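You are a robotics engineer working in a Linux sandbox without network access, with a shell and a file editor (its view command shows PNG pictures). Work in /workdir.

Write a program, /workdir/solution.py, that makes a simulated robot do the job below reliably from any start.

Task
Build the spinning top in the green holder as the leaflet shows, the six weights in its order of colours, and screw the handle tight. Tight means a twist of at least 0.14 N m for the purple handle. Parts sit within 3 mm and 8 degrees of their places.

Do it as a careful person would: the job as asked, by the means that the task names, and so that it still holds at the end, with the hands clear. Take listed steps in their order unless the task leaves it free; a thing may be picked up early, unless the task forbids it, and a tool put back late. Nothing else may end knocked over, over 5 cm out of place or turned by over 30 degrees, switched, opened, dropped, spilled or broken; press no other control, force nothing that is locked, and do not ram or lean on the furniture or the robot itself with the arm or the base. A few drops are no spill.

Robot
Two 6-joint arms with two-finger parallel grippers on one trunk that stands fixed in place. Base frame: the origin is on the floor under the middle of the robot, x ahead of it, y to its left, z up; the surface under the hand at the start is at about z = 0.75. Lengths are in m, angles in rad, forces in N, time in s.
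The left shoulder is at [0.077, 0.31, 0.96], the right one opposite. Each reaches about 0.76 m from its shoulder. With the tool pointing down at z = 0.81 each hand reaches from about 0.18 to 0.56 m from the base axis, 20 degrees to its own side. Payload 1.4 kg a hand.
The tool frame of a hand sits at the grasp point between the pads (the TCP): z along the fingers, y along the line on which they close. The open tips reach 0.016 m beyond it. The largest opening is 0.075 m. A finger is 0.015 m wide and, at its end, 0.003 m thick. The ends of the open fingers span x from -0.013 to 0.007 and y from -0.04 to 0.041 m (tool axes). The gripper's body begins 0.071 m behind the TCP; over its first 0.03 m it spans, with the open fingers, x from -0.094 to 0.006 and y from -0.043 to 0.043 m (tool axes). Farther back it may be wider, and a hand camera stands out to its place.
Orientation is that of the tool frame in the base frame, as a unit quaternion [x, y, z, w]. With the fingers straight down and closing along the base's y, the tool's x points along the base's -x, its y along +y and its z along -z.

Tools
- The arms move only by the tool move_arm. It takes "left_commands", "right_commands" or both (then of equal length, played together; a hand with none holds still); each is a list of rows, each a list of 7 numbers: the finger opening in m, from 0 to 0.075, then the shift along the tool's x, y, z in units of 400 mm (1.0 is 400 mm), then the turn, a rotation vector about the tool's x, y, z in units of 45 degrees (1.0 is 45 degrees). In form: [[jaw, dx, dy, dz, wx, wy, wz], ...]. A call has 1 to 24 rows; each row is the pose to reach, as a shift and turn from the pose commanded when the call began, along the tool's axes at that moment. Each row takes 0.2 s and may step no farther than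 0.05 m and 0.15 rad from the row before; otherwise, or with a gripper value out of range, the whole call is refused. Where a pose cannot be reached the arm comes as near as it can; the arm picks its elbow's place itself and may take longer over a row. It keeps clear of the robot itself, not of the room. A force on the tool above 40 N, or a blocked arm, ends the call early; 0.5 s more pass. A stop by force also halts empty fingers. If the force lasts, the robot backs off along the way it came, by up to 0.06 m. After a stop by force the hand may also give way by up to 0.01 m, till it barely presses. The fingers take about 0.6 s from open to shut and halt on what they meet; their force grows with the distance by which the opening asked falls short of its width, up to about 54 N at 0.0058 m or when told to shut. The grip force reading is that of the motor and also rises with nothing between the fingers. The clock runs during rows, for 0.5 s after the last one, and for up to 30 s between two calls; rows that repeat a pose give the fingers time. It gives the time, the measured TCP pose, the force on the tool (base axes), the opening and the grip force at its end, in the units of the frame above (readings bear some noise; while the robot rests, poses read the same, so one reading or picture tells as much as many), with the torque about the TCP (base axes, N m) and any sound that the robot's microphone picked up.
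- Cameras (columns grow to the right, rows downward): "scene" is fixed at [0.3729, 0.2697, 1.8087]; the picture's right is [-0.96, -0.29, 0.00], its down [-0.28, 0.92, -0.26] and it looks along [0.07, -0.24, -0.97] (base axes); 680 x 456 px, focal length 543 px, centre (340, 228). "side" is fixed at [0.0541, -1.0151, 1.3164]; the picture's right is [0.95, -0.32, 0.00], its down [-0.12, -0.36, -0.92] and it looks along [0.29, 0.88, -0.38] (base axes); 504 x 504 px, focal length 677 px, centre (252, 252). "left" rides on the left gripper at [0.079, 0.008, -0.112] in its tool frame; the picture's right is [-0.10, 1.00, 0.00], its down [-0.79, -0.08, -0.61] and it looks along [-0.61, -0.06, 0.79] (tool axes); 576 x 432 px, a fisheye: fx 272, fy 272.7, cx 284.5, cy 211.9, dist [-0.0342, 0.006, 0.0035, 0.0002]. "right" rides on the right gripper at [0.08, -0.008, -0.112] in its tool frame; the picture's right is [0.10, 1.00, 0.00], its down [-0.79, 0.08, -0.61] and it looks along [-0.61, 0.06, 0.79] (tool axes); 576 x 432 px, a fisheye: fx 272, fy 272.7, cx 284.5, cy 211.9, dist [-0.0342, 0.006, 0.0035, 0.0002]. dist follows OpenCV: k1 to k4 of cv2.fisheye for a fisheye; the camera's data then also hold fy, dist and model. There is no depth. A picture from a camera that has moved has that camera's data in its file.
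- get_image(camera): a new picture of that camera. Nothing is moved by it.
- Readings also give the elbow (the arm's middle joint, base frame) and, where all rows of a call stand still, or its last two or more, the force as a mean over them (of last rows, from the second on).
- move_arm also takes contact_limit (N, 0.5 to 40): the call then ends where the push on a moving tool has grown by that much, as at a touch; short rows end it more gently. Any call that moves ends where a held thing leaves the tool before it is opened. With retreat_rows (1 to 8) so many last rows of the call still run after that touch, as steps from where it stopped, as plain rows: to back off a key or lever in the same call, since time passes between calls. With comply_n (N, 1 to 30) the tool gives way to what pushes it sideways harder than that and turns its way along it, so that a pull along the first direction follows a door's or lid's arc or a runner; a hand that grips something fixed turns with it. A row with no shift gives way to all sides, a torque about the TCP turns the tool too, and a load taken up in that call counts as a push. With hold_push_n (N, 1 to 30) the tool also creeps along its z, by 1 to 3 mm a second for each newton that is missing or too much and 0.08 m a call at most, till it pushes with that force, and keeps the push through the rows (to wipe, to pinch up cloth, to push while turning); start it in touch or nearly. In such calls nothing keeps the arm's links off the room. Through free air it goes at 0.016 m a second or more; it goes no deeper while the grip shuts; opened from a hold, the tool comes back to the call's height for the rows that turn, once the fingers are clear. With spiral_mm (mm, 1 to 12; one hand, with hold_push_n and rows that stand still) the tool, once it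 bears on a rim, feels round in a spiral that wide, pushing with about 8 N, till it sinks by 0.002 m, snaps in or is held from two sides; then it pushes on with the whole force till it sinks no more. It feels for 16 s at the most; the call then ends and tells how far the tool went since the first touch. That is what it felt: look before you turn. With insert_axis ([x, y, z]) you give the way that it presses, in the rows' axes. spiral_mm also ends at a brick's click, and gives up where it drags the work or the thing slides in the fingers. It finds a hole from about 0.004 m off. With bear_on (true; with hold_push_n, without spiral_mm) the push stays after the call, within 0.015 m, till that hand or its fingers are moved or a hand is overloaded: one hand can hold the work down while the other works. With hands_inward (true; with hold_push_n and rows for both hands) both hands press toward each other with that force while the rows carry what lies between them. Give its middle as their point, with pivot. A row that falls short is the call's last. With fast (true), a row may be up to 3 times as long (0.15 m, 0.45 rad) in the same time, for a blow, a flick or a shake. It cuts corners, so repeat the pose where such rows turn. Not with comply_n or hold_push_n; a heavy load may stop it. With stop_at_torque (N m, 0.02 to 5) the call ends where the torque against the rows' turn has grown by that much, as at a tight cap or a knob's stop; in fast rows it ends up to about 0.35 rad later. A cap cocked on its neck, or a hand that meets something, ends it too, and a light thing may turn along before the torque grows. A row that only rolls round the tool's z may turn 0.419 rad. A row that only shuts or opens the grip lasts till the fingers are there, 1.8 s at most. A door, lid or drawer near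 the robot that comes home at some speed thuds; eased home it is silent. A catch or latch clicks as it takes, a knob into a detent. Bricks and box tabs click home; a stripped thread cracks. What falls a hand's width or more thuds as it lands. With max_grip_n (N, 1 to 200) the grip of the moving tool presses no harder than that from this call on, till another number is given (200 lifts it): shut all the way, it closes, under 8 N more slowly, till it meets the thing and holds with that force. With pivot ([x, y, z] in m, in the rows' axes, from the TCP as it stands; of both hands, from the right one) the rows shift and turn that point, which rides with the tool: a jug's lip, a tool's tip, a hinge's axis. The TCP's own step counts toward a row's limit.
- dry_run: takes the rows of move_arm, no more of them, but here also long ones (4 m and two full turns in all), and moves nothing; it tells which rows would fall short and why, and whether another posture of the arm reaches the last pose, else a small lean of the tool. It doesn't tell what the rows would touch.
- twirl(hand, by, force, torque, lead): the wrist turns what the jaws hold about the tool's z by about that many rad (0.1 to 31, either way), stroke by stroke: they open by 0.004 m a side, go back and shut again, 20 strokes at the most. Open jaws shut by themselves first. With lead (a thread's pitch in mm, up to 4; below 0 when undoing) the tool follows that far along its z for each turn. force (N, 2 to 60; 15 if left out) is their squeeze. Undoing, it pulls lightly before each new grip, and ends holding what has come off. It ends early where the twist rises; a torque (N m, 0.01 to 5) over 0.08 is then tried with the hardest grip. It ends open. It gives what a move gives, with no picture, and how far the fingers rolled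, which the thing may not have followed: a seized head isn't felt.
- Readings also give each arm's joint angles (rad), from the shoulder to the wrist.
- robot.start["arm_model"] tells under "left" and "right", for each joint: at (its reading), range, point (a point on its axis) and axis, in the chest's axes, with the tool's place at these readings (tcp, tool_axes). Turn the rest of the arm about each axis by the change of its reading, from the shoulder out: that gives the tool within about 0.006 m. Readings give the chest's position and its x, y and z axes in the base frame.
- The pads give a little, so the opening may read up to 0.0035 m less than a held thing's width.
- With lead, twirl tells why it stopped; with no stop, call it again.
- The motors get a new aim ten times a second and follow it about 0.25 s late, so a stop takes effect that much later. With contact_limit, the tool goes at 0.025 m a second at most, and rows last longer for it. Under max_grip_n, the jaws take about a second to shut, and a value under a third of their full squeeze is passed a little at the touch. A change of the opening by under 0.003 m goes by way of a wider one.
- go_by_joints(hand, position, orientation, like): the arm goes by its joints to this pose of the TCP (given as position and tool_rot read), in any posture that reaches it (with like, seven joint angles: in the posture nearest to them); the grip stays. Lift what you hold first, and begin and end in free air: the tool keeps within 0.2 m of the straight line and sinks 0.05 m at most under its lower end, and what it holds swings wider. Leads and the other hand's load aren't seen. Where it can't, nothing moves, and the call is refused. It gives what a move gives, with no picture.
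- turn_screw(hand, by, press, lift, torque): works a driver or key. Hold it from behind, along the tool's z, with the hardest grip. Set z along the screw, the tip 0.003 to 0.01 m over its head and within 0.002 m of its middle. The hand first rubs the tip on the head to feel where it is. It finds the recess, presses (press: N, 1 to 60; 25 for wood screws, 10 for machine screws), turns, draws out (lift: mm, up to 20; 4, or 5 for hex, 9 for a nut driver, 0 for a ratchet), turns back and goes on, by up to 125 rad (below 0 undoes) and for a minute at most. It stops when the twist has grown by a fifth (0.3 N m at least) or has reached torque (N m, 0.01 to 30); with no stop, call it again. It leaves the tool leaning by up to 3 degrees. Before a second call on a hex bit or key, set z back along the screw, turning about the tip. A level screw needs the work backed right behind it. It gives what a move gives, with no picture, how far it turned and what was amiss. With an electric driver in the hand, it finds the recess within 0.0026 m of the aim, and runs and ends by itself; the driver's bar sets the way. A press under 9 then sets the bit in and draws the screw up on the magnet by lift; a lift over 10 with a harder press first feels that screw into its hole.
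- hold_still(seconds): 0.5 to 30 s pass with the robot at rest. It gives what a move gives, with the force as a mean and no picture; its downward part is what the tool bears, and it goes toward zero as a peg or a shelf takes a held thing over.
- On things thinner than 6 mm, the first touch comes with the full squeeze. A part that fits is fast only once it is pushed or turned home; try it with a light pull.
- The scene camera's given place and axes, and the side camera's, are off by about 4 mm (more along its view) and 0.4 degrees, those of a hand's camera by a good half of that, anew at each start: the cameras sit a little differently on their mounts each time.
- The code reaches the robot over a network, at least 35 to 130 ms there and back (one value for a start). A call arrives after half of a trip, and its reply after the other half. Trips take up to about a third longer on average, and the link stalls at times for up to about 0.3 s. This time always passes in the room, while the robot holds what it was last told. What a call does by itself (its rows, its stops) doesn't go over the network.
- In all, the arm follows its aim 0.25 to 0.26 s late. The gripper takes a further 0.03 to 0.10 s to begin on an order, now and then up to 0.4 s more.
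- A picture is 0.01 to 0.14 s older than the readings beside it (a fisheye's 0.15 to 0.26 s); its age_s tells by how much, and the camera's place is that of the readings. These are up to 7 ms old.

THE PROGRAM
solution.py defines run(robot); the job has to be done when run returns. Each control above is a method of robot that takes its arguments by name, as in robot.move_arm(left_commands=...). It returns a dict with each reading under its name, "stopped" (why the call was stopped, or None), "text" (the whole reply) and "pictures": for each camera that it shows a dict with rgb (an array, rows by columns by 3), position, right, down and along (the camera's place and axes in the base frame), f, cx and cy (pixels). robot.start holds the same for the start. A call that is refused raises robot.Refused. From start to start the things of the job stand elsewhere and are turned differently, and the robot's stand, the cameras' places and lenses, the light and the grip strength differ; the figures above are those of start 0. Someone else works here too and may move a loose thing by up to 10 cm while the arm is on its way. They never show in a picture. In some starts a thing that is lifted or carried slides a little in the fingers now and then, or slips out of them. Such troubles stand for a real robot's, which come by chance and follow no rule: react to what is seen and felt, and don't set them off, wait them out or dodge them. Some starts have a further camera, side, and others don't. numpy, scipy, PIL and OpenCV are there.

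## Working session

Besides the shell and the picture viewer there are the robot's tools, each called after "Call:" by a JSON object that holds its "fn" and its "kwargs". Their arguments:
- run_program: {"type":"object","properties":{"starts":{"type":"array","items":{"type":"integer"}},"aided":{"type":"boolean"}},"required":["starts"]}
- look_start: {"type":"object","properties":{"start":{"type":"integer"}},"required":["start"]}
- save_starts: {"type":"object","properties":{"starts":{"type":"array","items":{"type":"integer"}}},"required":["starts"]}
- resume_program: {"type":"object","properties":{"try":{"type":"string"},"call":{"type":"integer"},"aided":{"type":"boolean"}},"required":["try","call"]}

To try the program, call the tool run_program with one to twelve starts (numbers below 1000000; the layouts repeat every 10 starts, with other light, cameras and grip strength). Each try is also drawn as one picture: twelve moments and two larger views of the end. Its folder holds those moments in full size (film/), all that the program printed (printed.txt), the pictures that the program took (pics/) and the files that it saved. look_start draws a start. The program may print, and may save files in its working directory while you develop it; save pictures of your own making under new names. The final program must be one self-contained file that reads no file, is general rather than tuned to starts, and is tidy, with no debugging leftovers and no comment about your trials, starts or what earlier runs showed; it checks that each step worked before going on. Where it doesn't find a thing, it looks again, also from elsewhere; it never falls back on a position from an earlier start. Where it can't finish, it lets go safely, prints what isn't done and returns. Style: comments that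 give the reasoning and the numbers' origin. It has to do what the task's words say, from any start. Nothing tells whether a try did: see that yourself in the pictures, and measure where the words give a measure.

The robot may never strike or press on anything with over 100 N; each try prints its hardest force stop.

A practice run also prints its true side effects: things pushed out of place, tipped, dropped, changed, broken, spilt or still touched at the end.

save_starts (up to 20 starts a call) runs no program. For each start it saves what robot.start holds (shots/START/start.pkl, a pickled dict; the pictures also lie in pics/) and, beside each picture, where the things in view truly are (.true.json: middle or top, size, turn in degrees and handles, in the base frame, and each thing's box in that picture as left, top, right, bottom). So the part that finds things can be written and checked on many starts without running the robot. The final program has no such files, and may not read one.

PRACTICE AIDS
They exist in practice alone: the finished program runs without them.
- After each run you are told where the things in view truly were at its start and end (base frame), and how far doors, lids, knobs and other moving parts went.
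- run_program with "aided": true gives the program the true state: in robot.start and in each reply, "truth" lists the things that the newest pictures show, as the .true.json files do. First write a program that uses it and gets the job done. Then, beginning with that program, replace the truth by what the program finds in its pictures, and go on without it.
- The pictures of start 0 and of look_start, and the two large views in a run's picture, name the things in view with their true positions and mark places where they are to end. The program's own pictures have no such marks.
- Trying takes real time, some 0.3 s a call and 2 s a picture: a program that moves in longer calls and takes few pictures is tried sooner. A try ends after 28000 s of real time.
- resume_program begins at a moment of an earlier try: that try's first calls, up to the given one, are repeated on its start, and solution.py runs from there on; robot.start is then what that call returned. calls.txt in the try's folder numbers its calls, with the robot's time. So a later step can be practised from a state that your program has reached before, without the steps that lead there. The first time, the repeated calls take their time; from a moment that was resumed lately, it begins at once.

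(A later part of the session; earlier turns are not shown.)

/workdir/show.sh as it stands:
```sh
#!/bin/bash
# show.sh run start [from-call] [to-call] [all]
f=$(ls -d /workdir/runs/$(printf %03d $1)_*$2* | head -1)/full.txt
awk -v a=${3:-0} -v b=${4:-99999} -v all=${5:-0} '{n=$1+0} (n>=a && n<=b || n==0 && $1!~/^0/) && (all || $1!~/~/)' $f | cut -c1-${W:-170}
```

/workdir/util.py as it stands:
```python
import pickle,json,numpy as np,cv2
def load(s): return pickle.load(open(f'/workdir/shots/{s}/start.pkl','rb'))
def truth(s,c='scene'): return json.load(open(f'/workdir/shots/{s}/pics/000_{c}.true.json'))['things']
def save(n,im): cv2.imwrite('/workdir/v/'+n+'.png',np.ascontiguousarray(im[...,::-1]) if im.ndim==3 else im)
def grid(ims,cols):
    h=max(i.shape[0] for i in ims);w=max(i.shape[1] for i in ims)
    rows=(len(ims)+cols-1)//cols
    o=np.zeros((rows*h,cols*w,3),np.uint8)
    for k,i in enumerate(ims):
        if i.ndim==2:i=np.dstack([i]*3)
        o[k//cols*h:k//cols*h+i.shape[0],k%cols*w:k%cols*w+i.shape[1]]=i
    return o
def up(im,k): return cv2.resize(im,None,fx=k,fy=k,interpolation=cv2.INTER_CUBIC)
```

Call:
{"fn": "run_program", "kwargs": {"starts": [41,42,45,46,48,44], "aided": true}}

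```text
start 41: the program ran to its end; ended at 1041 s after 658 calls; force stops 0; side effects: none; picture: runs/022_start41/film.png
truly, at the start (base frame, m): orange cone middle [0.336, 0.106, 0.777], turned 6.0 degrees; white ring middle [0.467, 0.073, 0.758], turned 66.0 degrees; green rotor middle [0.597, 0.154, 0.766], turned 75.0 degrees; red weight middle [0.42, -0.156, 0.761], turned 106.0 degrees; yellow weight middle [0.568, -0.176, 0.761], turned 71.0 degrees; blue weight middle [0.436, -0.313, 0.761], turned -129.0 degrees; red weight middle [0.462, -0.209, 0.761], turned -166.0 degrees; yellow weight middle [0.56, -0.012, 0.761], turned -71.0 degrees; blue weight middle [0.411, -0.215, 0.761], turned 85.0 degrees; clear cover middle [0.665, -0.059, 0.758], turned 107.0 degrees; purple handle middle [0.362, -0.151, 0.778], turned -11.0 degrees; brown cone middle [0.6, -0.311, 0.772], turned -10.0 degrees; brown cone middle [0.597, -0.459, 0.772], turned 174.0 degrees; brown cone middle [0.7, -0.311, 0.772], turned -2.0 degrees
truly, at the end (base frame, m): orange cone middle [0.45, -0.05, 0.834], turned -151.0 degrees; white ring middle [0.45, -0.05, 0.847], turned -151.0 degrees; green rotor middle [0.45, -0.05, 0.865], turned -151.0 degrees; red weight middle [0.415, -0.068, 0.87], turned -125.0 degrees; yellow weight middle [0.451, -0.01, 0.87], turned -94.0 degrees; blue weight middle [0.484, -0.072, 0.87], turned 90.0 degrees; red weight middle [0.485, -0.031, 0.87], turned 33.0 degrees; yellow weight middle [0.448, -0.09, 0.87], turned 141.0 degrees; blue weight middle [0.416, -0.028, 0.87], turned -101.0 degrees; clear cover middle [0.451, -0.05, 0.89], turned -68.0 degrees; purple handle middle [0.45, -0.05, 0.927], turned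 149.0 degrees; brown cone middle [0.597, -0.459, 0.772], turned 174.0 degrees; glue bottle middle [0.57, -0.6, 0.804], turned -80.0 degrees; brown cone middle [0.6, -0.311, 0.772], turned -10.0 degrees; cone holder middle [0.555, -0.71, 0.776], turned -90.0 degrees
calls 658 t 1040.6 cpu 125 tight True

start 42: the program ran to its end; ended at 1186 s after 744 calls; force stops 0; side effects: none; picture: runs/022_start42/film.png
truly, at the start (base frame, m): orange cone middle [0.386, 0.156, 0.777], turned 6.0 degrees; white ring middle [0.489, 0.216, 0.758], turned -67.0 degrees; green rotor middle [0.63, 0.156, 0.766], turned 143.0 degrees; red weight middle [0.385, -0.131, 0.761], turned 7.0 degrees; yellow weight middle [0.464, -0.198, 0.761], turned 13.0 degrees; blue weight middle [0.319, 0.026, 0.761], turned 153.0 degrees; red weight middle [0.417, -0.221, 0.761], turned -106.0 degrees; yellow weight middle [0.577, -0.139, 0.761], turned -82.0 degrees; blue weight middle [0.36, -0.23, 0.761], turned 94.0 degrees; clear cover middle [0.676, -0.035, 0.758], turned -82.0 degrees; purple handle middle [0.56, -0.062, 0.778], turned 119.0 degrees
truly, at the end (base frame, m): orange cone middle [0.5, 0.0, 0.834], turned 29.0 degrees; white ring middle [0.5, 0.0, 0.847], turned -91.0 degrees; green rotor middle [0.5, 0.0, 0.865], turned 150.0 degrees; red weight middle [0.499, -0.04, 0.87], turned 8.0 degrees; yellow weight middle [0.466, 0.02, 0.87], turned 38.0 degrees; blue weight middle [0.534, 0.019, 0.87], turned 148.0 degrees; red weight middle [0.501, 0.04, 0.87], turned -83.0 degrees; yellow weight middle [0.535, -0.02, 0.87], turned -51.0 degrees; blue weight middle [0.465, -0.019, 0.87], turned 112.0 degrees; clear cover middle [0.5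, 0.0, 0.89], turned -73.0 degrees; purple handle middle [0.5, 0.0, 0.927], turned 109.0 degrees; brown cone middle [0.65, -0.261, 0.772], turned -10.0 degrees; leaflet middle [0.875, 0.081, 0.883], turned -96.0 degrees; glue bottle middle [0.62, -0.55, 0.804], turned -80.0 degrees; brown cone middle [0.647, -0.409, 0.772], turned 174.0 degrees; brown cone middle [0.75, -0.261, 0.772], turned -2.0 degrees
^^^^^^
  File "solution.py", line 1831, in measure_handle
    raise Trouble("the handle is not on the rod")
sol.Trouble: the handle is not on the rod

calls 744 t 1186.4 cpu 137 tight False

start 45: the program ran to its end; ended at 1010 s after 683 calls; force stops 0; side effects: none; picture: runs/022_start45/film.png
truly, at the start (base frame, m): orange cone middle [0.336, 0.206, 0.777], turned 6.0 degrees; white ring middle [0.43, -0.052, 0.758], turned -22.0 degrees; green rotor middle [0.562, 0.244, 0.766], turned -119.0 degrees; red weight middle [0.502, -0.158, 0.761], turned 84.0 degrees; yellow weight middle [0.316, -0.154, 0.761], turned -54.0 degrees; blue weight middle [0.335, 0.007, 0.761], turned 8.0 degrees; red weight middle [0.683, -0.079, 0.761], turned 55.0 degrees; yellow weight middle [0.535, 0.121, 0.761], turned 65.0 degrees; blue weight middle [0.349, -0.238, 0.761], turned 154.0 degrees; clear cover middle [0.626, 0.068, 0.758], turned -93.0 degrees; purple handle middle [0.284, 0.076, 0.778], turned 25.0 degrees; glue bottle middle [0.57, -0.5, 0.804], turned -80.0 degrees; cone holder middle [0.555, -0.61, 0.776], turned -90.0 degrees; brown cone middle [0.597, -0.359, 0.772], turned 174.0 degrees
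truly, at the end (base frame, m): orange cone middle [0.45, 0.05, 0.834], turned -31.0 degrees; white ring middle [0.45, 0.05, 0.847], turned -91.0 degrees; green rotor middle [0.45, 0.049, 0.865], turned 149.0 degrees; red weight middle [0.416, 0.07, 0.87], turned 53.0 degrees; yellow weight middle [0.485, 0.068, 0.87], turned -84.0 degrees; blue weight middle [0.449, 0.009, 0.87], turned -11.0 degrees; red weight middle [0.484, 0.028, 0.87], turned 34.0 degrees; yellow weight middle [0.415, 0.031, 0.87], turned 89.0 degrees; blue weight middle [0.451, 0.089, 0.87], turned 125.0 degrees; clear cover middle [0.45, 0.05, 0.89], turned -159.0 degrees; purple handle middle [0.45, 0.05, 0.927], turned -24.0 degrees; glue bottle middle [0.57, -0.5, 0.804], turned -80.0 degrees; cone holder middle [0.555, -0.61, 0.776], turned -90.0 degrees; brown cone middle [0.597, -0.359, 0.772], turned 174.0 degrees
calls 683 t 1010.4 cpu 115 tight True

start 46: the program ran to its end; ended at 923 s after 563 calls; force stops 0; side effects: none; picture: runs/022_start46/film.png
truly, at the start (base frame, m): orange cone middle [0.269, 0.136, 0.777], turned 51.0 degrees; white ring middle [0.391, 0.34, 0.758], turned 110.0 degrees; green rotor middle [0.595, 0.298, 0.766], turned 148.0 degrees; red weight middle [0.465, -0.078, 0.761], turned -12.0 degrees; yellow weight middle [0.569, 0.03, 0.761], turned 81.0 degrees; blue weight middle [0.525, -0.127, 0.761], turned 49.0 degrees; red weight middle [0.653, -0.026, 0.761], turned -47.0 degrees; yellow weight middle [0.337, 0.199, 0.761], turned 133.0 degrees; blue weight middle [0.51, -0.054, 0.761], turned 166.0 degrees; clear cover middle [0.635, 0.136, 0.758], turned -50.0 degrees; purple handle middle [0.418, 0.017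, 0.778], turned 111.0 degrees
truly, at the end (base frame, m): orange cone middle [0.46, 0.106, 0.834], turned -106.0 degrees; white ring middle [0.46, 0.106, 0.847], turned -106.0 degrees; green rotor middle [0.46, 0.106, 0.865], turned -46.0 degrees; red weight middle [0.448, 0.067, 0.87], turned -172.0 degrees; yellow weight middle [0.432, 0.135, 0.87], turned -93.0 degrees; blue weight middle [0.499, 0.115, 0.87], turned -106.0 degrees; red weight middle [0.471, 0.144, 0.87], turned 148.0 degrees; yellow weight middle [0.487, 0.076, 0.87], turned -54.0 degrees; blue weight middle [0.42, 0.097, 0.87], turned 0.0 degrees; clear cover middle [0.46, 0.106, 0.89], turned 124.0 degrees; purple handle middle [0.46, 0.106, 0.927], turned -92.0 degrees; olive crate middle [0.325, 0.651, 0.815], turned -48.0 degrees
calls 563 t 923.2 cpu 95 tight True

start 48: the program ran to its end; ended at 1600 s after 993 calls; force stops 0; side effects: none; picture: runs/022_start48/film.png
truly, at the start (base frame, m): orange cone middle [0.233, 0.101, 0.777], turned 51.0 degrees; white ring middle [0.262, 0.253, 0.758], turned 38.0 degrees; green rotor middle [0.506, 0.256, 0.766], turned 128.0 degrees; red weight middle [0.453, -0.036, 0.761], turned 59.0 degrees; yellow weight middle [0.593, -0.113, 0.761], turned 114.0 degrees; blue weight middle [0.505, 0.02, 0.761], turned 87.0 degrees; red weight middle [0.712, 0.132, 0.761], turned -118.0 degrees; yellow weight middle [0.5, -0.108, 0.761], turned 126.0 degrees; blue weight middle [0.535, -0.147, 0.761], turned 153.0 degrees; clear cover middle [0.571, 0.102, 0.758], turned -46.0 degrees; purple handle middle [0.327, 0.001, 0.778], turned -72.0 degrees; leaflet middle [0.675, 0.393, 0.883], turned -41.0 degrees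; olive crate middle [0.29, 0.615, 0.815], turned -48.0 degrees
truly, at the end (base frame, m): orange cone middle [0.409, 0.094, 0.847], turned 77.0 degrees; white ring middle [0.405, 0.099, 0.858], turned -37.0 degrees; green rotor middle [0.399, 0.107, 0.874], turned 77.0 degrees; red weight middle [0.361, 0.094, 0.873], turned 23.0 degrees; yellow weight middle [0.389, 0.073, 0.891], turned 147.0 degrees; blue weight middle [0.426, 0.088, 0.896], turned 114.0 degrees; red weight middle [0.434, 0.124, 0.883], turned -139.0 degrees; yellow weight middle [0.406, 0.146, 0.864], turned 145.0 degrees; blue weight middle [0.369, 0.131, 0.859], turned -163.0 degrees; clear cover middle [0.571, 0.102, 0.758], turned -46.0 degrees; purple handle middle [0.327, 0.001, 0.778], turned -72.0 degrees; olive crate middle [0.29, 0.615, 0.815], turned -48.0 degrees; leaflet middle [0.675, 0.393, 0.883], turned -41.0 degrees
olution.py", line 1570, in find_again
    raise Trouble(f"the {thing.name} is nowhere to be seen")
sol.Trouble: the blue weight is nowhere to be seen

calls 993 t 1600.0 cpu 254 tight False

start 44: the program ran to its end; ended at 902 s after 589 calls; force stops 0; side effects: none; picture: runs/022_start44/film.png
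truly, at the start (base frame, m): orange cone middle [0.336, 0.206, 0.777], turned 6.0 degrees; white ring middle [0.466, 0.166, 0.758], turned -68.0 degrees; green rotor middle [0.624, 0.175, 0.766], turned 38.0 degrees; red weight middle [0.293, -0.075, 0.761], turned 22.0 degrees; yellow weight middle [0.476, -0.182, 0.761], turned -30.0 degrees; blue weight middle [0.629, 0.023, 0.761], turned -95.0 degrees; red weight middle [0.339, -0.115, 0.761], turned 51.0 degrees; yellow weight middle [0.454, -0.055, 0.761], turned -119.0 degrees; blue weight middle [0.43, -0.115, 0.761], turned -37.0 degrees; clear cover middle [0.583, -0.07, 0.758], turned 4.0 degrees; purple handle middle [0.403, -0.018, 0.778], turned 18.0 degrees; glue bottle middle [0.57, -0.5, 0.804], turned -80.0 degrees; cone holder middle [0.555, -0.61, 0.776], turned -90.0 degrees; brown cone middle [0.597, -0.359, 0.772], turned 174.0 degrees
truly, at the end (base frame, m): orange cone middle [0.45, 0.05, 0.834], turned -30.0 degrees; white ring middle [0.45, 0.05, 0.847], turned -150.0 degrees; green rotor middle [0.45, 0.05, 0.865], turned -32.0 degrees; red weight middle [0.484, 0.028, 0.87], turned 10.0 degrees; yellow weight middle [0.485, 0.068, 0.87], turned -44.0 degrees; blue weight middle [0.448, 0.01, 0.87], turned -144.0 degrees; red weight middle [0.417, 0.071, 0.87], turned -3.0 degrees; yellow weight middle [0.414, 0.031, 0.87], turned 145.0 degrees; blue weight middle [0.452, 0.09, 0.87], turned -81.0 degrees; clear cover middle [0.45, 0.05, 0.89], turned -22.0 degrees; purple handle middle [0.45, 0.05, 0.927], turned -56.0 degrees; glue bottle middle [0.57, -0.5, 0.804], turned -80.0 degrees; cone holder middle [0.555, -0.61, 0.776], turned -90.0 degrees; brown cone middle [0.597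, -0.359, 0.772], turned 174.0 degrees; brown cone middle [0.6, -0.211, 0.772], turned -10.0 degrees
calls 589 t 902.0 cpu 97 tight True
```

```bash
cd /workdir; W=150 ./show.sh 22 start48 | head -70
```

```text
42 leaflet 9 {('blue', 'yellow', 'red', 'blue', 'yellow', 'red')}
42 ASIDE blue weight [507.7 21.2] [435.0 -100.0]
339   BLOCKED red weight [7.8 -1.3 9.6] [-2.5 1.2 5.9]
346   BLOCKED red weight [4.5 1.5 9.2] [-0.8 0.5 5.6]
355   BLOCKED red weight [7.9 -0.9 9.4] [-0.9 1.0 5.2]
362   BLOCKED red weight [4.0 0.8 9.2] [-0.6 -0.3 5.6]
370   BLOCKED red weight [4.1 2.0 8.9] [-1.4 1.5 5.1]
381   BLOCKED red weight [4.6 -1.7 9.2] [-1.4 0.9 5.4]
390   BLOCKED red weight [8.4 -0.6 9.5] [-1.3 1.1 5.9]
409 NOT SEATED blue weight 0.02 [-7.6 4.3 3.3 12.3 21.2 -0.0] none
409 NOT SEATED yellow weight 0.00 [-8.8 1.9 3.4 -1.4 25.3 0.0] none
409 NOT SEATED red weight 0.00 [-0.5 -1.1 -0.1 0.0 0.0 -0.0] none
409 NOT SEATED blue weight 0.00 [-1.1 -1.1 -0.2 0.0 -0.0 0.0] none
409 NOT SEATED yellow weight 0.01 [-0.8 -2.5 1.6 5.1 12.0 0.0] none
409 NOT SEATED red weight 0.00 [4.0 4.8 10.3 0.4 0.0 0.0] none
416 NOT SEATED blue weight 0.02 [-7.9 4.5 3.1 13.1 20.9 -0.0] none
455 found blue weight 0.00 none
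455 found yellow weight 0.00 none
455 found red weight 0.00 none
455 found blue weight 0.00 none
455 found yellow weight 0.00 none
455 found red weight 0.00 none
482 found blue weight 0.00 none
482 found yellow weight 0.00 none
482 found red weight 0.12 none
482 found blue weight 0.00 none
482 found yellow weight 0.00 none
482 found red weight 0.12 none
482 TROUBLE the blue weight is nowhere to be seen
489 NOT SEATED blue weight 0.00 [-0.8 -0.8 0.4 -0.1 0.1 0.0] none
528 found blue weight 0.00 none
528 found yellow weight 0.00 none
528 found red weight 0.00 none
528 found blue weight 0.00 none
528 found yellow weight 0.00 none
528 found red weight 0.00 none
555 found blue weight 0.00 none
555 found yellow weight 0.00 none
555 found red weight 0.12 none
555 found blue weight 0.00 none
555 found yellow weight 0.00 none
555 found red weight 0.12 none
555 TROUBLE the blue weight is nowhere to be seen
562 NOT SEATED blue weight 0.00 [-0.8 -0.7 0.3 -0.1 0.0 0.0] none
601 found blue weight 0.00 none
601 found yellow weight 0.00 none
601 found red weight 0.00 none
601 found blue weight 0.00 none
601 found yellow weight 0.00 none
601 found red weight 0.00 none
628 found blue weight 0.00 none
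628 found yellow weight 0.00 none
628 found red weight 0.12 none
628 found blue weight 0.00 none
628 found yellow weight 0.00 none
628 found red weight 0.12 none
628 TROUBLE the blue weight is nowhere to be seen
635 NOT SEATED blue weight 0.00 [-0.9 -0.9 0.2 -0.1 0.0 0.0] none
674 found blue weight 0.00 none
674 found yellow weight 0.00 none
674 found red weight 0.00 none
674 found blue weight 0.00 none
674 found yellow weight 0.00 none
674 found red weight 0.00 none
701 found blue weight 0.00 none
701 found yellow weight 0.00 none
701 found red weight 0.12 none
701 found blue weight 0.00 none
701 found yellow weight 0.00 none
701 found red weight 0.12 none
```

```bash
cd /workdir && W=150 ./show.sh 22 start42 | head -70
```

```text
42 leaflet 7 {('blue', 'yellow', 'red', 'blue', 'yellow', 'red')}
42 ASIDE purple handle [557.8 -56.0] [465.0 -295.0]
330   BLOCKED red weight [1.2 -0.3 8.7] [-1.6 1.4 10.8]
338   BLOCKED red weight [1.7 -6.1 10.0] [-3.6 1.8 6.0]
348   BLOCKED red weight [2.5 -6.4 10.0] [-1.2 0.7 4.5]
599 TROUBLE the handle is not on the rod
607 NOT SEATED purple handle 0.62 [1.6 3.3 -1.6 -2.9 1.9 -0.0] err(-3.3 6.1 0.7)z931 t2.0/2
629 TROUBLE the handle is not on the rod
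657 TROUBLE the handle is not on the rod
665 SEATED purple handle 0.26 [-2.3 1.0 -0.8 -0.5 -2.0 -0.0] err(-7.5 2.0 2.5)z927 t2.9/1
669 TROUBLE the handle is not on the rod
676 SEATED purple handle 0.28 [-0.5 1.1 -0.4 -0.6 -0.3 -0.0] err(-6.4 2.6 2.0)z927 t2.1/1
680 TROUBLE the handle is not on the rod
700    tighten 0.10 + 0.18 [3.0 -4.8 1.8]
702    tighten 0.10 + 0.23 [2.2 -3.3 0.4]
704    tighten 0.10 + 0.21 [1.6 -4.5 0.6]
706    tighten 0.10 + 0.11 [0.1 -0.6 0.3]
708    tighten 0.10 + 0.20 [1.7 -4.7 2.1]
710    tighten 0.10 + 0.14 [-0.7 -0.3 0.7]
716 TROUBLE the handle is not on the rod
724 NOT SEATED purple handle 0.61 [0.1 3.2 -0.2 -0.8 -0.1 0.0] err(-2.8 5.8 -0.1)z927 t0.8/0
732 TROUBLE the handle is not on the rod
740 NOT SEATED purple handle 0.59 [0.3 3.7 -0.3 -0.6 0.3 0.0] err(-2.8 5.7 -0.2)z927 t1.3/0
744 TROUBLE the handle is not on the rod
744 ^^^^^^
  File "solution.py", line 1831, in measure_handle
    raise Trouble("the handle is not on the rod")
sol.Trouble: the handle is not on the rod

744 calls 744 t 1186.4 cpu 137 tight False
```

```bash
cd /workdir && W=140 ./show.sh 22 start48 300 410 1 | grep -v "settle\|look " | head -90
```

```text
301~   lower lag -0.4 [-1.4 2.0 1.8]
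303~  in at [0.1 0.6 0.8] [-0.6 0.4 1.9]
307~  top [-0.1 0.2 0.0 -0.0 -0.1 -0.0] err(1.9 -0.1 -0.1)z834 t0.2/0
307~  top [-0.0 0.0 0.0 0.0 0.0 0.0] err(2.4 0.1 0.8)z865 t0.2/0
307~  top [0.0 -0.0 -0.0 -0.0 -0.0 0.1] err(1.9 -0.1 -0.1)z834 t0.2/0
307~SEATED yellow weight 0.64 [0.5 0.3 0.2 0.1 0.1 0.0] err(1.9 1.1 0.0)z870 t0.3/0
307~CHECKPOINT red weight t=408 cpu=56 rss=305
307~ plan red weight left inset 0 cost 4.2 lean 48 twist -24
307~   route 0 0 [0, 0] lack 0.0
312~  on table 0.71 [0.4 0.1] 0
317~  on table 0.61 [-0.3 -0.2] 0
320~  on table 0.43 [-2.4 1.1] 5
328~  in hand 0.52 [-1.7 1.7 1.8 0.1 -0.2 0.1] err(3.7 4.3 0.1)z789 t0.3/0 0
328~   route 0 0.03 [0, 0] lack 0.0
331~  in hand 0.58 [-0.0 -0.1 0.0 0.0 0.0 -0.0] err(0.6 2.5 0.6)z907 t0.4/0 5
331~  top [-0.2 -0.3 0.1 0.1 -0.1 0.0] err(1.5 -0.5 0.0)z834 t0.3/0
331~  top [-0.0 -0.1 -0.0 -0.1 0.1 -0.0] err(2.0 -0.5 0.8)z865 t0.2/0
331~  top [0.0 -0.0 0.0 -0.1 -0.1 -0.6] err(1.5 -0.4 0.0)z834 t0.3/0
334~  in hand 0.47 [-0.3 -0.0 -0.4 -0.0 0.5 0.0] err(0.9 2.8 1.0)z882 t0.9/1 8
334~  top [0.1 -0.1 0.0 0.0 0.0 -0.1] err(1.6 -0.6 0.1)z834 t0.3/0
334~  top [-0.0 -0.2 -0.0 -0.1 0.0 -0.0] err(2.1 -0.9 0.8)z865 t0.1/0
334~  top [0.1 -0.0 -0.0 -0.2 -0.1 0.1] err(1.6 -0.4 0.0)z834 t0.3/0
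337~   lower lag 7.4 [-3.4 1.5 6.6]
339   BLOCKED red weight [7.8 -1.3 9.6] [-2.5 1.2 5.9]
342~  in hand 0.48 [0.1 0.1 0.0 -0.0 0.4 0.0] err(0.8 2.6 0.7)z883 t0.3/1 11
342~  top [-0.1 0.6 0.2 0.2 0.1 0.2] err(1.6 -0.0 0.2)z834 t0.3/0
342~  top [-0.0 -0.1 0.0 -0.0 -0.0 -0.0] err(2.1 -0.6 1.1)z865 t0.2/0
342~  top [-0.0 -0.0 -0.1 -0.1 0.0 0.2] err(1.6 0.1 0.2)z834 t0.2/0
344~   lower lag 6.6 [-0.5 0.8 6.9]
346   BLOCKED red weight [4.5 1.5 9.2] [-0.8 0.5 5.6]
349~  in hand 0.49 [0.0 -0.0 -0.0 0.0 0.4 0.0] err(1.1 2.4 0.6)z883 t0.6/1 9
349~  top [-0.1 0.0 -0.0 -0.1 0.1 0.0] err(1.6 0.3 0.2)z834 t0.1/0
349~  top [0.0 -0.0 0.0 -0.0 -0.0 0.0] err(2.2 -0.4 1.1)z865 t0.1/0
349~  top [-0.0 -0.0 -0.0 -0.1 0.0 0.1] err(1.6 0.4 0.1)z834 t0.2/0
353~   lower lag 7.0 [-0.9 0.1 6.6]
355   BLOCKED red weight [7.9 -0.9 9.4] [-0.9 1.0 5.2]
358~  in hand 0.50 [0.0 -0.0 -0.0 0.0 0.3 0.0] err(0.6 2.6 1.5)z882 t0.8/1 10
358~  top [0.0 0.2 0.1 -0.0 -0.0 0.1] err(1.7 0.6 0.2)z834 t0.2/0
358~  top [-0.0 -0.0 0.0 -0.0 0.0 0.0] err(2.2 -0.2 1.2)z865 t0.1/0
358~  top [0.0 -0.0 -0.0 -0.1 -0.0 -0.1] err(1.6 0.7 0.2)z834 t0.3/0
360~   lower lag 7.0 [-1.1 0.7 5.5]
362   BLOCKED red weight [4.0 0.8 9.2] [-0.6 -0.3 5.6]
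365~  in hand 0.47 [0.0 0.0 -0.1 0.0 0.3 -0.0] err(0.8 2.6 1.4)z882 t0.4/1 9
365~  top [0.1 -0.0 -0.0 -0.0 -0.1 -0.1] err(1.6 0.7 0.1)z834 t0.3/0
365~  top [0.0 -0.0 0.0 -0.0 -0.0 -0.0] err(2.1 -0.2 1.1)z865 t0.1/0
365~  top [0.0 -0.0 -0.0 -0.0 -0.0 0.1] err(1.6 0.7 0.1)z834 t0.4/0
368~   lower lag 6.8 [-1.2 0.2 4.9]
370   BLOCKED red weight [4.1 2.0 8.9] [-1.4 1.5 5.1]
373~  in hand 0.50 [0.1 -0.0 0.0 0.0 0.2 -0.0] err(0.7 3.5 1.5)z883 t0.2/2 11
373~  top [-0.1 0.1 0.1 0.1 0.1 0.0] err(1.5 0.7 0.2)z834 t0.3/0
373~  top [-0.0 -0.0 -0.0 0.0 -0.0 -0.0] err(2.0 -0.2 1.2)z865 t0.1/0
373~  top [-0.0 -0.0 0.0 -0.0 0.1 0.1] err(1.6 0.7 0.2)z834 t0.3/0
379~   lower lag 6.7 [-0.8 1.0 5.7]
381   BLOCKED red weight [4.6 -1.7 9.2] [-1.4 0.9 5.4]
384~  in hand 0.49 [-0.1 0.0 -0.1 0.0 0.2 -0.0] err(1.1 3.1 1.5)z882 t0.3/2 9
384~  top [0.1 -0.2 -0.1 0.2 -0.0 -0.1] err(1.6 0.2 0.1)z834 t0.1/0
384~  top [0.0 -0.0 -0.0 -0.0 -0.0 0.0] err(2.1 0.1 1.1)z865 t0.3/0
384~  top [0.0 -0.0 -0.0 -0.0 -0.0 0.0] err(1.6 0.2 0.1)z834 t0.2/0
388~   lower lag 6.7 [-2.5 1.5 6.5]
390   BLOCKED red weight [8.4 -0.6 9.5] [-1.3 1.1 5.9]
393~  in hand 0.50 [0.1 0.1 0.0 0.0 0.0 -0.0] err(1.4 2.5 1.1)z883 t0.5/2 8
393~  top [-0.0 -0.1 -0.1 -0.2 0.0 0.1] err(1.6 0.4 0.0)z834 t0.3/0
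393~  top [-0.0 -0.0 -0.0 -0.0 0.0 -0.0] err(2.2 -0.6 1.0)z865 t0.1/0
393~  top [0.0 -0.0 0.0 -0.0 -0.0 -0.1] err(1.7 0.4 0.0)z834 t0.3/0
396~   lower lag 1.3 [-0.5 -0.3 1.8]
398~  in at [-3.1 0.4 2.9] [-1.0 -1.1 1.6]
402~  top [0.2 0.1 0.0 -0.1 0.1 -0.1] err(1.9 0.6 0.0)z834 t0.4/0
402~  top [0.0 0.0 0.0 0.0 0.0 0.0] err(1.4 -0.3 1.0)z865 t0.1/0
402~  top [0.0 -0.0 -0.0 -0.0 -0.0 -0.1] err(1.9 0.6 0.0)z834 t0.5/0
402~SEATED red weight 0.45 [-0.4 -0.2 0.2 0.1 0.0 -0.0] err(2.2 0.2 -0.0)z870 t0.2/0
402~   route 0 0 [0, 0] lack 0.0
405~   route 0 0 [0, 0] lack 0.0
406~   route 0 0 [0, 0] lack 0.0
409~  top [0.2 0.1 -0.1 -0.1 -0.1 -0.1] err(23.0 3.8 -12.1)z846 t0.6/22
409~  top [0.0 0.2 -0.0 -0.0 -0.1 -0.1] err(35.4 6.1 -9.1)z875 t0.2/22
409~  top [0.0 -0.0 0.0 -0.0 -0.1 -0.3] err(22.9 3.8 -12.1)z846 t0.6/22
409 NOT SEATED blue weight 0.02 [-7.6 4.3 3.3 12.3 21.2 -0.0] none
409 NOT SEATED yellow weight 0.00 [-8.8 1.9 3.4 -1.4 25.3 0.0] none
409 NOT SEATED red weight 0.00 [-0.5 -1.1 -0.1 0.0 0.0 -0.0] none
409 NOT SEATED blue weight 0.00 [-1.1 -1.1 -0.2 0.0 -0.0 0.0] none
409 NOT SEATED yellow weight 0.01 [-0.8 -2.5 1.6 5.1 12.0 0.0] none
409 NOT SEATED red weight 0.00 [4.0 4.8 10.3 0.4 0.0 0.0] none
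409~CHECKPOINT blue weight t=522 cpu=74 rss=305
409~   route 0 0 [0, 0] lack 0.0
    raise Trouble(f"the {thing.name} is nowhere to be seen")
sol.Trouble: the blue weight is nowhere to be seen
```

```bash
cd /workdir && cat src/p40_finding.py; cat d_show.py
```

```text
# ---------------------------------------------------------------- finding and measuring the parts

# Scores: a part that is there gets 0.4 to 0.8, a place where it is not gets less than 0.2.
SURE, LIKELY = 0.45, 0.27


def hidden_by(things, points, eye):
    hidden = np.zeros(len(points), bool)
    for thing in things:
        if thing.T is not None and isinstance(thing.shape, Shape) and not hidden.all():
            back = inv(thing.T)
            hidden[~hidden] = thing.shape.hides(apply(back, points[~hidden]), apply(back, eye), 0.7 * MM)
    return hidden


def in_sight(camera, points, others):
    """Which points the picture shows, with neither the fingers nor one of the other things before them."""
    shown = camera.covers(camera.project(points), 4) & ~camera.behind_fingers(points)
    shown[shown] = ~hidden_by(others, points[shown], camera.T[:3, 3])
    return shown


def outline(shape, T, camera, others):
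    """The edge points that a picture should show of a part: positions, pixels, normals and pixel slopes."""
    edges = shape.edges(apply(inv(T), camera.T[:3, 3]))
    edges = edges[in_sight(camera, apply(T, edges[:, :3]), others)]
    points = apply(T, edges[:, :3])
    uv, slopes = camera.slopes(points)
    along = unit(np.einsum("nij,nj->ni", slopes, edges[:, 3:] @ T[:3, :3].T))
    return points, uv, np.c_[-along[:, 1], along[:, 0]], slopes


def likeness(thing, T, cameras, others, shifts=np.zeros((1, 3))):
    """How well the pictures agree with the thing at T plus each shift: the shares of edges and of colour."""
    edges, colour, counts = np.zeros(len(shifts)), np.zeros(len(shifts)), np.array([10.0, 2.0])
    shifts = shifts.astype(np.float32)
    for camera in cameras:
        _, uv, normal, slopes = outline(thing.shape, T, camera, others)
        every = slice(None, None, 1 + len(uv) // 300)
        uv, (nx, ny), slopes = uv[every], normal[every].T, slopes[every]
        at = (shifts @ slopes.reshape(-1, 3).T).reshape(len(shifts), -1, 2) + uv
        edges += sample(camera.grain, at).reshape(len(shifts), -1) @ np.c_[nx * nx - ny * ny, 2 * nx * ny].ravel()
        body = apply(T, thing.shape.body)
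        inner, slopes = camera.slopes(body[in_sight(camera, body, others)])
        at = (shifts @ slopes.reshape(-1, 3).T).reshape(len(shifts), -1, 2) + inner
        colour += sample(camera.colours[thing.colour + " or shaded"], at).sum(1)
        counts += len(uv), len(inner)
    return edges / counts[0], colour / counts[1]


def score(thing, T, cameras, others, shifts=np.zeros((1, 3))):
    edges, colour = likeness(thing, T, cameras, others, shifts)
    return np.maximum(edges, 0) * np.minimum(colour / 0.7, 1)


def search(thing, poses, cameras, others, span, step, axes=np.eye(3)[:2]):
    """The best of the poses, each tried on a grid of shifts along two axes, and its score."""
    steps = np.arange(-round(span / step), round(span / step) + 1) * step
    shifts = np.dstack(np.meshgrid(steps, steps)).reshape(-1, 2) @ axes
    scores = np.array([score(thing, T, cameras, others, shifts) for T in poses])
    which, shift = np.unravel_index(scores.argmax(), scores.shape)
    return shifted(poses[which], shifts[shift]), scores.max()


def fit(members, cameras, others, spread, prior=None, reaches=(3, 2, 1.5, 1.5)):
    """Fits a rigid group of (shape, pose) to the pictures' edges; returns the first member's pose.

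    `spread` is the covariance of a nudge of that pose about `prior`, before the pictures are seen.
    """
    T = members[0][1]
    prior = T if prior is None else prior
    offsets = [(shape, inv(T) @ own) for shape, own in members]
    stiffness = inv(spread)
    for reach in reaches:
        H, g = stiffness.copy(), stiffness @ gap(prior, T)
        group = [SimpleNamespace(shape=shape, T=T @ offset) for shape, offset in offsets]
        for camera in cameras:
            for member in group:
                before = list(others) + [other for other in group if other is not member]
                points, uv, normal, slopes = outline(member.shape, member.T, camera, before)
                miss, trust = nearest_edges(camera, uv, normal, reach)
                across = np.einsum("ni,nij->nj", normal, slopes)
                A = np.c_[across, np.cross(points - T[:3, 3], across)]
                # Neighbouring points err together, so each counts as if it were 1 px off.
                weight = trust / (1 + (miss / (0.45 * reach)) ** 2)
                H, g = H + A.T @ (A * weight[:, None]), g + A.T @ (weight * miss)
        T = nudged(T, np.linalg.solve(H, g))
    return T


def spread_about(T, pivot, shift, turn, axes=np.eye(3)):
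    """The covariance of a nudge of T that shifts (mm) along the axes and turns (degrees) about a pivot."""
    shift, turn = np.multiply(shift, MM), np.multiply(turn, DEG)
    modes = np.block([[axes * shift, np.cross(axes.T, T[:3, 3] - pivot).T * turn], [np.zeros((3, 3)), axes * turn]])
    return modes @ modes.T + 1e-12 * np.eye(6)


def nearest_edges(camera, uv, normal, reach):
    """How far along each normal (px) the picture has an edge, and how clear that edge is (0 to 1)."""
    steps = np.arange(-reach - 1, reach + 1.01, 0.5)
    line = uv[:, None] + steps[:, None] * normal[:, None]
    side = np.c_[normal[:, 1], -normal[:, 0]][:, None]
    profile = sum(sample(camera.light, line + k * side) for k in (-1, 0, 1)) / 3
    profile = stressed(profile * 255 / GAMMA * (profile.mean((1, 2), keepdims=True) + 1e-4) ** (1 / GAMMA - 1))
    rise = np.linalg.norm(profile[:, 2:] - profile[:, :-2], axis=2)
    peaks = rise[:, 1:-1] * ((rise[:, 1:-1] >= rise[:, 2:]) & (rise[:, 1:-1] > rise[:, :-2]))
    n, i = np.arange(len(uv)), (peaks * np.exp(-(steps[2:-2] / reach) ** 2)).argmax(1)
    miss = steps[2:-2][i] + 0.5 * np.clip(summit(rise[n, i], rise[n, i + 1], rise[n, i + 2]), -1, 1)
    return miss, np.clip(peaks[n, i] / 3 - 0.4, 0, 1)


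def exactness(thing, T, cameras, others):
    """Like the score, but only edges within a pixel of their place count: it tells fitted poses apart."""
    hits = [[0.0] * 10]
    for camera in cameras:
        miss, trust = nearest_edges(camera, *outline(thing.shape, T, camera, others)[1:3], 1.5)
        hits.append(trust * np.exp(-(miss / 0.8) ** 2))
    return np.sqrt(np.concatenate(hits).mean() * score(thing, T, cameras, others)[0])


def turned_about(T, point, angle):
    return upright(point, angle) @ pose(p=-point) @ T


def best_views(cameras, point, count):
    """The pictures that show a point largest, with those from well above it first."""
    near = point + 12 * MM * np.vstack([np.eye(3), -np.eye(3)])
    shown = [camera for camera in cameras if in_sight(camera, near, []).mean() > 0.6]
    return sorted(shown, key=lambda camera: -detail(camera, point) * unit(camera.T[:3, 3] - point)[2])[:count]


def detail(camera, point):
    """Pixels to a metre at that point."""
    return camera.f[0] / np.linalg.norm(point - camera.T[:3, 3])


def measure_on_table(thing, T, cameras, others, span, turn):
    """Refines the pose of a thing that rests within `span` and `turn` of T; returns it and its score."""
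    shape, centre = thing.shape, apply(T, thing.shape.centre)
    pixel = 1 / np.median([detail(camera, centre) for camera in cameras])
    turns = shape.six_fold or tilt_of(T) > 0.1
    step = min(15 * DEG, 3 * pixel / (0.7 * shape.reach))
    count = round(turn / step) if turns else 0
    poses = [turned_about(T, centre, k * step) for k in range(-count, count + 1)]
    T, _ = search(thing, poses, cameras, others, span, 1.2 * pixel)
    T = fit([(shape, T)], cameras, others, spread_about(T, centre, [3, 3, 0], [0, 0, 5 * turns]))
    return T, score(thing, T, cameras, others)[0]


def candidates(thing, cameras):
    """Places on the table where several pictures agree that the thing may be, best first.

    Things drawn on the leaflet or lying in trays are off the level, so the pictures disagree on them.
    Pale parts hardly differ from the table in colour and are found by their outline.
    """
    shape, step = thing.shape, 2 * MM
    (z, radius), six = shape.pieces[0].walls[0][0][-1], shape.pieces[0].walls[0][1]
    pale = thing.colour == "pale"
    grid = level_grid(TABLE + (z if pale else 25 * MM if shape in (CONE, HOLDER) else 10 * MM), step)
    votes, voters = 0.0, 0.3
    for camera in cameras:
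        uv = camera.project(grid)
        coarse = in_sight(camera, grid[1::3, 1::3].reshape(-1, 3), []).reshape(grid[1::3, 1::3].shape[:2])
        shown = cv2.resize(cv2.erode(coarse.astype(np.float32), None), grid.shape[1::-1])
        shown *= np.clip(unit(camera.T[:3, 3] - grid)[..., 2] - 0.25, 0, 0.4).astype(np.float32) / 0.4
        seen = edge_directions(sample(camera.contrast, uv)) if pale else sample(camera.colours[thing.colour], uv)[..., None]
        votes, voters = votes + seen * shown[..., None], voters + shown[..., None]
    votes = votes / voters
    if pale:
        half, maps = round(radius / step) + 3, []
        around = np.arange(360) * DEG
        for yaw in np.arange(0, 60, 6) * DEG if six else [0]:
            off = wrap(around - yaw, 60 * DEG) * six
            ring = np.round(half + heading(around) * (radius * (0.866 if six else 1) / np.cos(off) / step)[:, None]).astype(int)
            kernel = np.zeros((2 * half + 1, 2 * half + 1, 2), np.float32)
            np.add.at(kernel, (ring[:, 1], ring[:, 0]), heading(2 * (around - off))[:, :2] / 360)
            maps.append(sum(cv2.filter2D(votes[..., k], -1, kernel[..., k]) for k in (0, 1)))
        votes = cv2.GaussianBlur(np.max(maps, 0), (0, 0), 0.6)
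    else:
        votes = cv2.GaussianBlur(votes[..., 0] ** 2, (0, 0), 0.45 * shape.radius / step)
    peaks = (votes == cv2.dilate(votes, np.ones((11, 11)))) & (votes > 0.1)
    return (grid[peaks] * [1, 1, 0] + TABLE * UP)[np.argsort(-votes[peaks])[:6]]


def find(thing, cameras, others):
    """Looks for a thing all over the table; returns its pose and score, or None and 0."""
    found = [(None, 0.0)]
    for place in candidates(thing, cameras):
        taken = [other for other in others if other.T is not None and other.colour != "pale"
                 and other.shape.distance(apply(inv(other.T), place[None] + 8 * MM * UP))[0] < 3 * MM]
        views = best_views(cameras, place + 10 * MM * UP, 4)
        if taken or not views:
            continue
        for rest in thing.shape.rests:
            turn = 180 * DEG if tilt_of(rest) > 0.1 else 30 * DEG
            span = 7 * MM + 0.2 * thing.shape.reach * (thing.colour != "pale")
            found.append(measure_on_table(thing, shifted(rest, place), views, others, span, turn))
        if max(quality for _, quality in found) > SURE:
            break
    return max(found, key=lambda pair: pair[1])


def measure_in_fingers(thing, T, tool, camera, others, doubt):
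    """The pose and score of a held thing that was last at T, to within `doubt` mm or degrees.

    It may have slid down and swung between the pads, but that is believed only if it explains the picture clearly better.
    """
    pad, across = apply(tool, PAD), tool[:3, 1]
    axes = np.c_[np.cross(across, UP), across, UP]
    shown = len(outline(thing.shape, T, camera, others)[0]) / (len(outline(thing.shape, T, camera, [])[0]) + 1)

    def guess(drops, swing):
        swung = pose(rotv(swing * DEG * across), pad) @ shifted(T, -pad)
        return search(thing, [shifted(swung, -drop * MM * UP) for drop in drops], [camera], others, 3 * MM, 0.6 * MM, axes.T[1:])

    def refined(start, shift, turn):
        fitted = fit([(thing.shape, start)], [camera], others, spread_about(start, pad, shift, turn, axes), reaches=(3, 3, 2, 1.5, 1.5))
        return fitted, exactness(thing, fitted, [camera], others)

    best, quality = refined(guess([0], 0)[0], doubt * np.array([0.7, 1, 1]), doubt * np.array([0.7, 1.5, 1.5]))
    if quality < shown * thing.shape.usual or np.linalg.norm(apply(best - T, thing.shape.centre)) > 2.5 * MM:
        swings = [0] if shown < 0.7 else range(-88, 89, 4) if thing.shape is CONE else range(-35, 36, 5)
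        guesses = {swing: guess(range(-6, 25, 6), swing) for swing in swings}
        for swing in [0] + sorted(guesses, key=lambda swing: -guesses[swing][1])[:3]:
            other, better = refined(guesses[swing][0], 1.2, [0.7, 3 if swing else 1, 2])
            better *= 0.78 if swing else 0.88
            if better > max(quality, 0.55 * thing.shape.usual):
                best, quality = other, better
    return best, quality


def measure_at_seat(thing, seat, entry, cameras, others):
    """The pose and score of a thing that should be at its seat, but may be caught tilted or up to `entry` above it."""
    shape, centre = thing.shape, apply(seat, thing.shape.centre)

    def refined(T, shift, turn):
        T = fit([(shape, T)], cameras, others, spread_about(T, apply(T, shape.centre), shift, turn), reaches=(4, 3, 2, 1.5))
        return T, score(thing, T, cameras, others)[0]

    best, quality = refined(search(thing, [seat], cameras, others, 1.5 * MM, 0.5 * MM, np.outer([1, 0], cameras[0].T[:3, 0]))[0],
                            [0.4, 0.4, 0.4], [0.4, 0.4, 3])
    most = min(36 * DEG, 12 * MM / shape.radius)
    tilts = [np.zeros(3)] + [share * most * heading(turn * DEG) for share in (1 / 3, 2 / 3, 1) for turn in range(0, 360, 30)]
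    poses = [shifted(pose(rotv(tilt), centre) @ shifted(seat, -centre), (0.5 * shape.radius * np.linalg.norm(tilt)) * UP) for tilt in tilts]
    poses += [shifted(seat, rise * UP) for rise in np.arange(3 * MM, entry + 2 * MM, 1.5 * MM)]
    other, better = refined(search(thing, poses, cameras, others, 4 * MM, 0.8 * MM)[0], 0.5, 1.5)
    return (other, better) if better > 1.2 * quality else (best, quality)


def colour_rings(camera):
    """Each ring of six coloured dots round a purple one that the picture shows, as colours in clockwise order.

    That is how the leaflet draws the top from above. From any side, opposite dots lie opposite,
    and each dot is the sum of its two neighbours.
    """
    masks = {colour: camera.colours[colour].copy() for colour in ("purple", "blue", "yellow", "red")}
    masks["blue"] *= 1 - cv2.dilate(masks["purple"], np.ones((5, 5)))  # Purple blurs into green by way of blue.
    spots = {colour: cv2.connectedComponentsWithStats(mask)[2:] for colour, mask in masks.items()}
    spots = {colour: centres[1:][(stats[1:, 4] >= 4) & (stats[1:, 4] < 900)] for colour, (stats, centres) in spots.items()}
    middles = spots.pop("purple")
    names, dots = np.repeat(list(spots), [len(each) for each in spots.values()]), np.vstack(list(spots.values()))
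    for middle in middles if len(dots) >= 6 else ():
        six = np.argsort(np.linalg.norm(dots - middle, axis=1))[:6]
        six = six[np.argsort(np.arctan2(*(dots[six] - middle).T[::-1]))]
        ring = dots[six] - middle
        flaw = np.linalg.norm(np.roll(ring, 1, 0) + np.roll(ring, -1, 0) - ring, axis=1).max()
        green = sample(camera.colours["green"], middle + (ring + np.roll(ring, 1, 0)) / 3).mean()
        if flaw < 0.3 * np.linalg.norm(ring, axis=1).min() and green > 0.5 and sorted(names[six]) == sorted(list(spots) * 2):
            yield min(tuple(np.roll(names[six], k).tolist()) for k in range(6))


from dev import *
n,s,half=int(sys.argv[1]),sys.argv[2],float(sys.argv[3])*MM
K,L=looks(n,s);ims=[]
for c in sys.argv[4:]:
    k=K[int(c)];cm=cam(k);th=thingsof(k);p=th[k.held].centre if k.held is not None else apply(k.tool,PAD)-.02*UP
    ims.append(np.vstack([bright(zoom(cm,p,half,330)),overlay(cm,th,p,half,330)]))
save('a',np.hstack(ims))
```

```bash
cd /workdir && cat dev.py | head -60; python d_show.py 22 48 70 320 334 339 398 402 2>&1 | cut -c1-200 | head; W=200 ./show.sh 22 start48 396 410 1 | grep -v "top\|SEATED" | head -30; sed -n 396,412p runs/022_start48/calls.txt | cut -c1-200
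```

```text
import os
os.environ.setdefault('OPENBLAS_NUM_THREADS','1')
from util import *
import glob,time,sys
for _f in sorted(glob.glob('/workdir/src/p*.py')): exec(compile(open(_f).read(),_f,'exec'))
np.set_printoptions(precision=4,suppress=True,linewidth=200)
def log(n,s='*'): return pickle.load(open(sorted(glob.glob(f'/workdir/runs/{n:03d}_start{s}/log.pkl'))[0],'rb'))
def circ(c,r,z,n=40,yaw=0):
    a=np.linspace(0,2*np.pi,n+1)+yaw;return np.c_[c[0]+r*np.cos(a),c[1]+r*np.sin(a),np.full(n+1,z)]
def poly(im,uv,k,col=(255,0,255)): cv2.polylines(im,[np.round(((uv+.5)*k-.5)*16).astype(np.int32)],False,col,1,cv2.LINE_AA,4)
def rect(v,x0,x1,y0,y1,res,z=0.75):
    X,Y=np.meshgrid(np.arange(x1,x0,-res),np.arange(y1,y0,-res),indexing='ij')
    uv=v.project(np.dstack([X,Y,X*0+z])).astype(np.float32)
    return cv2.remap(v.rgb,uv[...,0],uv[...,1],cv2.INTER_CUBIC)
def rd(r,side): return np.array(r[side+'_joint angles'])[Chain.USED],pose(Rotation.from_quat(r[side+'_tool_rot']).as_matrix(),r[side+'_position'])
def views(s):
    D=pickle.load(open(f'/workdir/ba{s}.pkl','rb'));V=[]
    for d in D[:-1]:
        c=Camera(d['pic']);c.T=d['T'];c.d=d;V.append(c)
    return V,{t['name']:t for t in D[-1]['truth']},D[-1]
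def zoom(c,p,half,n=300,ret=False):
    p=np.array(p);z=unit(p-c.T[:3,3]);x=unit(np.cross(z,UP));y=np.cross(z,x)
    a=np.linspace(-half,half,n);X,Y=np.meshgrid(a,a)
    uv=c.project(p+X[...,None]*x+Y[...,None]*y).astype(np.float32)
    im=cv2.remap(c.rgb,uv[...,0],uv[...,1],cv2.INTER_CUBIC)
    def f(P):
        d=P-c.T[:3,3];k=np.linalg.norm(p-c.T[:3,3])/(d@z)
        return (np.stack([d@x*k,d@y*k],-1)+half)/(2*half)*(n-1)
    return (im,f) if ret else im
def mk(): return [Thing('holder',HOLDER,'green'),Thing('green rotor',ROTOR,'green'),Thing('orange cone',CONE,'orange'),Thing('purple handle',HANDLE,'purple')]+[Thing(c+' weight',WEIGHT,c) for c in ('red','yellow','blue')*2]+[Thing('white ring',RING,'pale'),Thing('clear cover',COVER,'pale')]
def dbg(*a,level=1):
    if level<=1: print(*[np.round(x,1) if isinstance(x,np.ndarray) else x for x in a])
SH={'cone':CONE,'ring':RING,'rotor':ROTOR,'weight':WEIGHT,'cover':COVER,'handle':HANDLE}
def tpose(t):
    sh=SH[t['name'].split()[-1]];R=rotv([0,0,t['yaw']*DEG])@rotv([t['tilt']*DEG,0,0]);return pose(R,np.array(t['centre'])-R@sh.middle)
def rdir(n,s=''): return sorted(glob.glob(f'/workdir/runs/{n:03d}_start{s}*'))[0]
def looks(n,s=''):
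    d=rdir(n,s);L,K=pickle.load(open(d+'/log.pkl','rb'))
    G=[c for c,nm,k,r in L if nm=='get_image']
    F=dict(zip(G,sorted(glob.glob(d+'/pics/*.png'),key=lambda f:int(f.split('/')[-1].split('_')[0]))[-len(G):]))
    return {k['call']:SimpleNamespace(file=F[k['call']],**k) for k in K},L
def cam(k):
    p=json.load(open(k.file[:-4]+'.json'));p['rgb']=cv2.imread(k.file)[...,::-1].copy();c=Camera(p);c.T=k.T;c.mount=k.mount;c.jaw=k.jaw;return c
def thingsof(k):
    o=[]
    for i,(n,T,b) in enumerate(k.things):
        w=n.split();t=Thing(n,dict(SH,holder=HOLDER)[w[1]],'pale' if w[0] in('white','clear') else w[0]);t.T=k.tool@k.hold if i==k.held else T;t.built_in=b;o.append(t)
    return o
def bright(im): return np.clip(im*(215/np.percentile(im,97)),0,255).astype(np.uint8)
def overlay(c,th,p,half,n=400,only=None):
    im,f=zoom(c,p,half,n,True);im=bright(im)
    for t in (th if only is None else only):
        if t.T is None or np.linalg.norm(t.centre-p)>half*3:continue
        P=outline(t.shape,t.T,c,[x for x in th if x is not t])[0]
        for u in f(P):cv2.circle(im,(int(u[0]*16),int(u[1]*16)),8,(255,0,255),-1,cv2.LINE_AA,4)
    return im
import types
SHAPES={k:v for k,v in globals().items() if isinstance(v,Shape)}
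def mmdeg(x): return np.r_[x[:3]/MM,x[3:]/DEG]
def versus(t): return ''
396~   lower lag 1.3 [-0.5 -0.3 1.8]
398~   look left 8 [-1.2 -0.7 0.3] [0.0 -0.1 -0.1] [-1.0 -1.1 1.6]
398~  in at [-3.1 0.4 2.9] [-1.0 -1.1 1.6]
402~   look left 5 [-1.1 -0.3 -0.1] [0.1 -0.0 -0.1] [0.1 -0.7 -0.6]
402~   route 0 0 [0, 0] lack 0.0
405~   look left 16 [0.4 0.7 -0.5] [0.1 0.1 0.2] [2.5 -0.6 0.2]
405~   route 0 0 [0, 0] lack 0.0
406~   route 0 0 [0, 0] lack 0.0
409~   look right 12 [-0.4 0.5 0.5] [0.1 -0.0 0.1] [-1.2 -1.5 1.8]
409~CHECKPOINT blue weight t=522 cpu=74 rss=305
409~   route 0 0 [0, 0] lack 0.0
    raise Trouble(f"the {thing.name} is nowhere to be seen")
sol.Trouble: the blue weight is nowhere to be seen

396 503.6 s move_arm
397 504.7 s hold_still
398 504.7 s get_image
399 506.0 s move_arm
400 507.6 s move_arm
401 508.7 s hold_still
402 508.7 s get_image
403 511.9 s move_arm
404 513.0 s hold_still
405 513.0 s get_image
406 516.6 s move_arm
407 520.7 s move_arm
408 521.8 s hold_still
409 521.8 s get_image
410 526.7 s move_arm
411 527.7 s hold_still
412 527.8 s get_image
```

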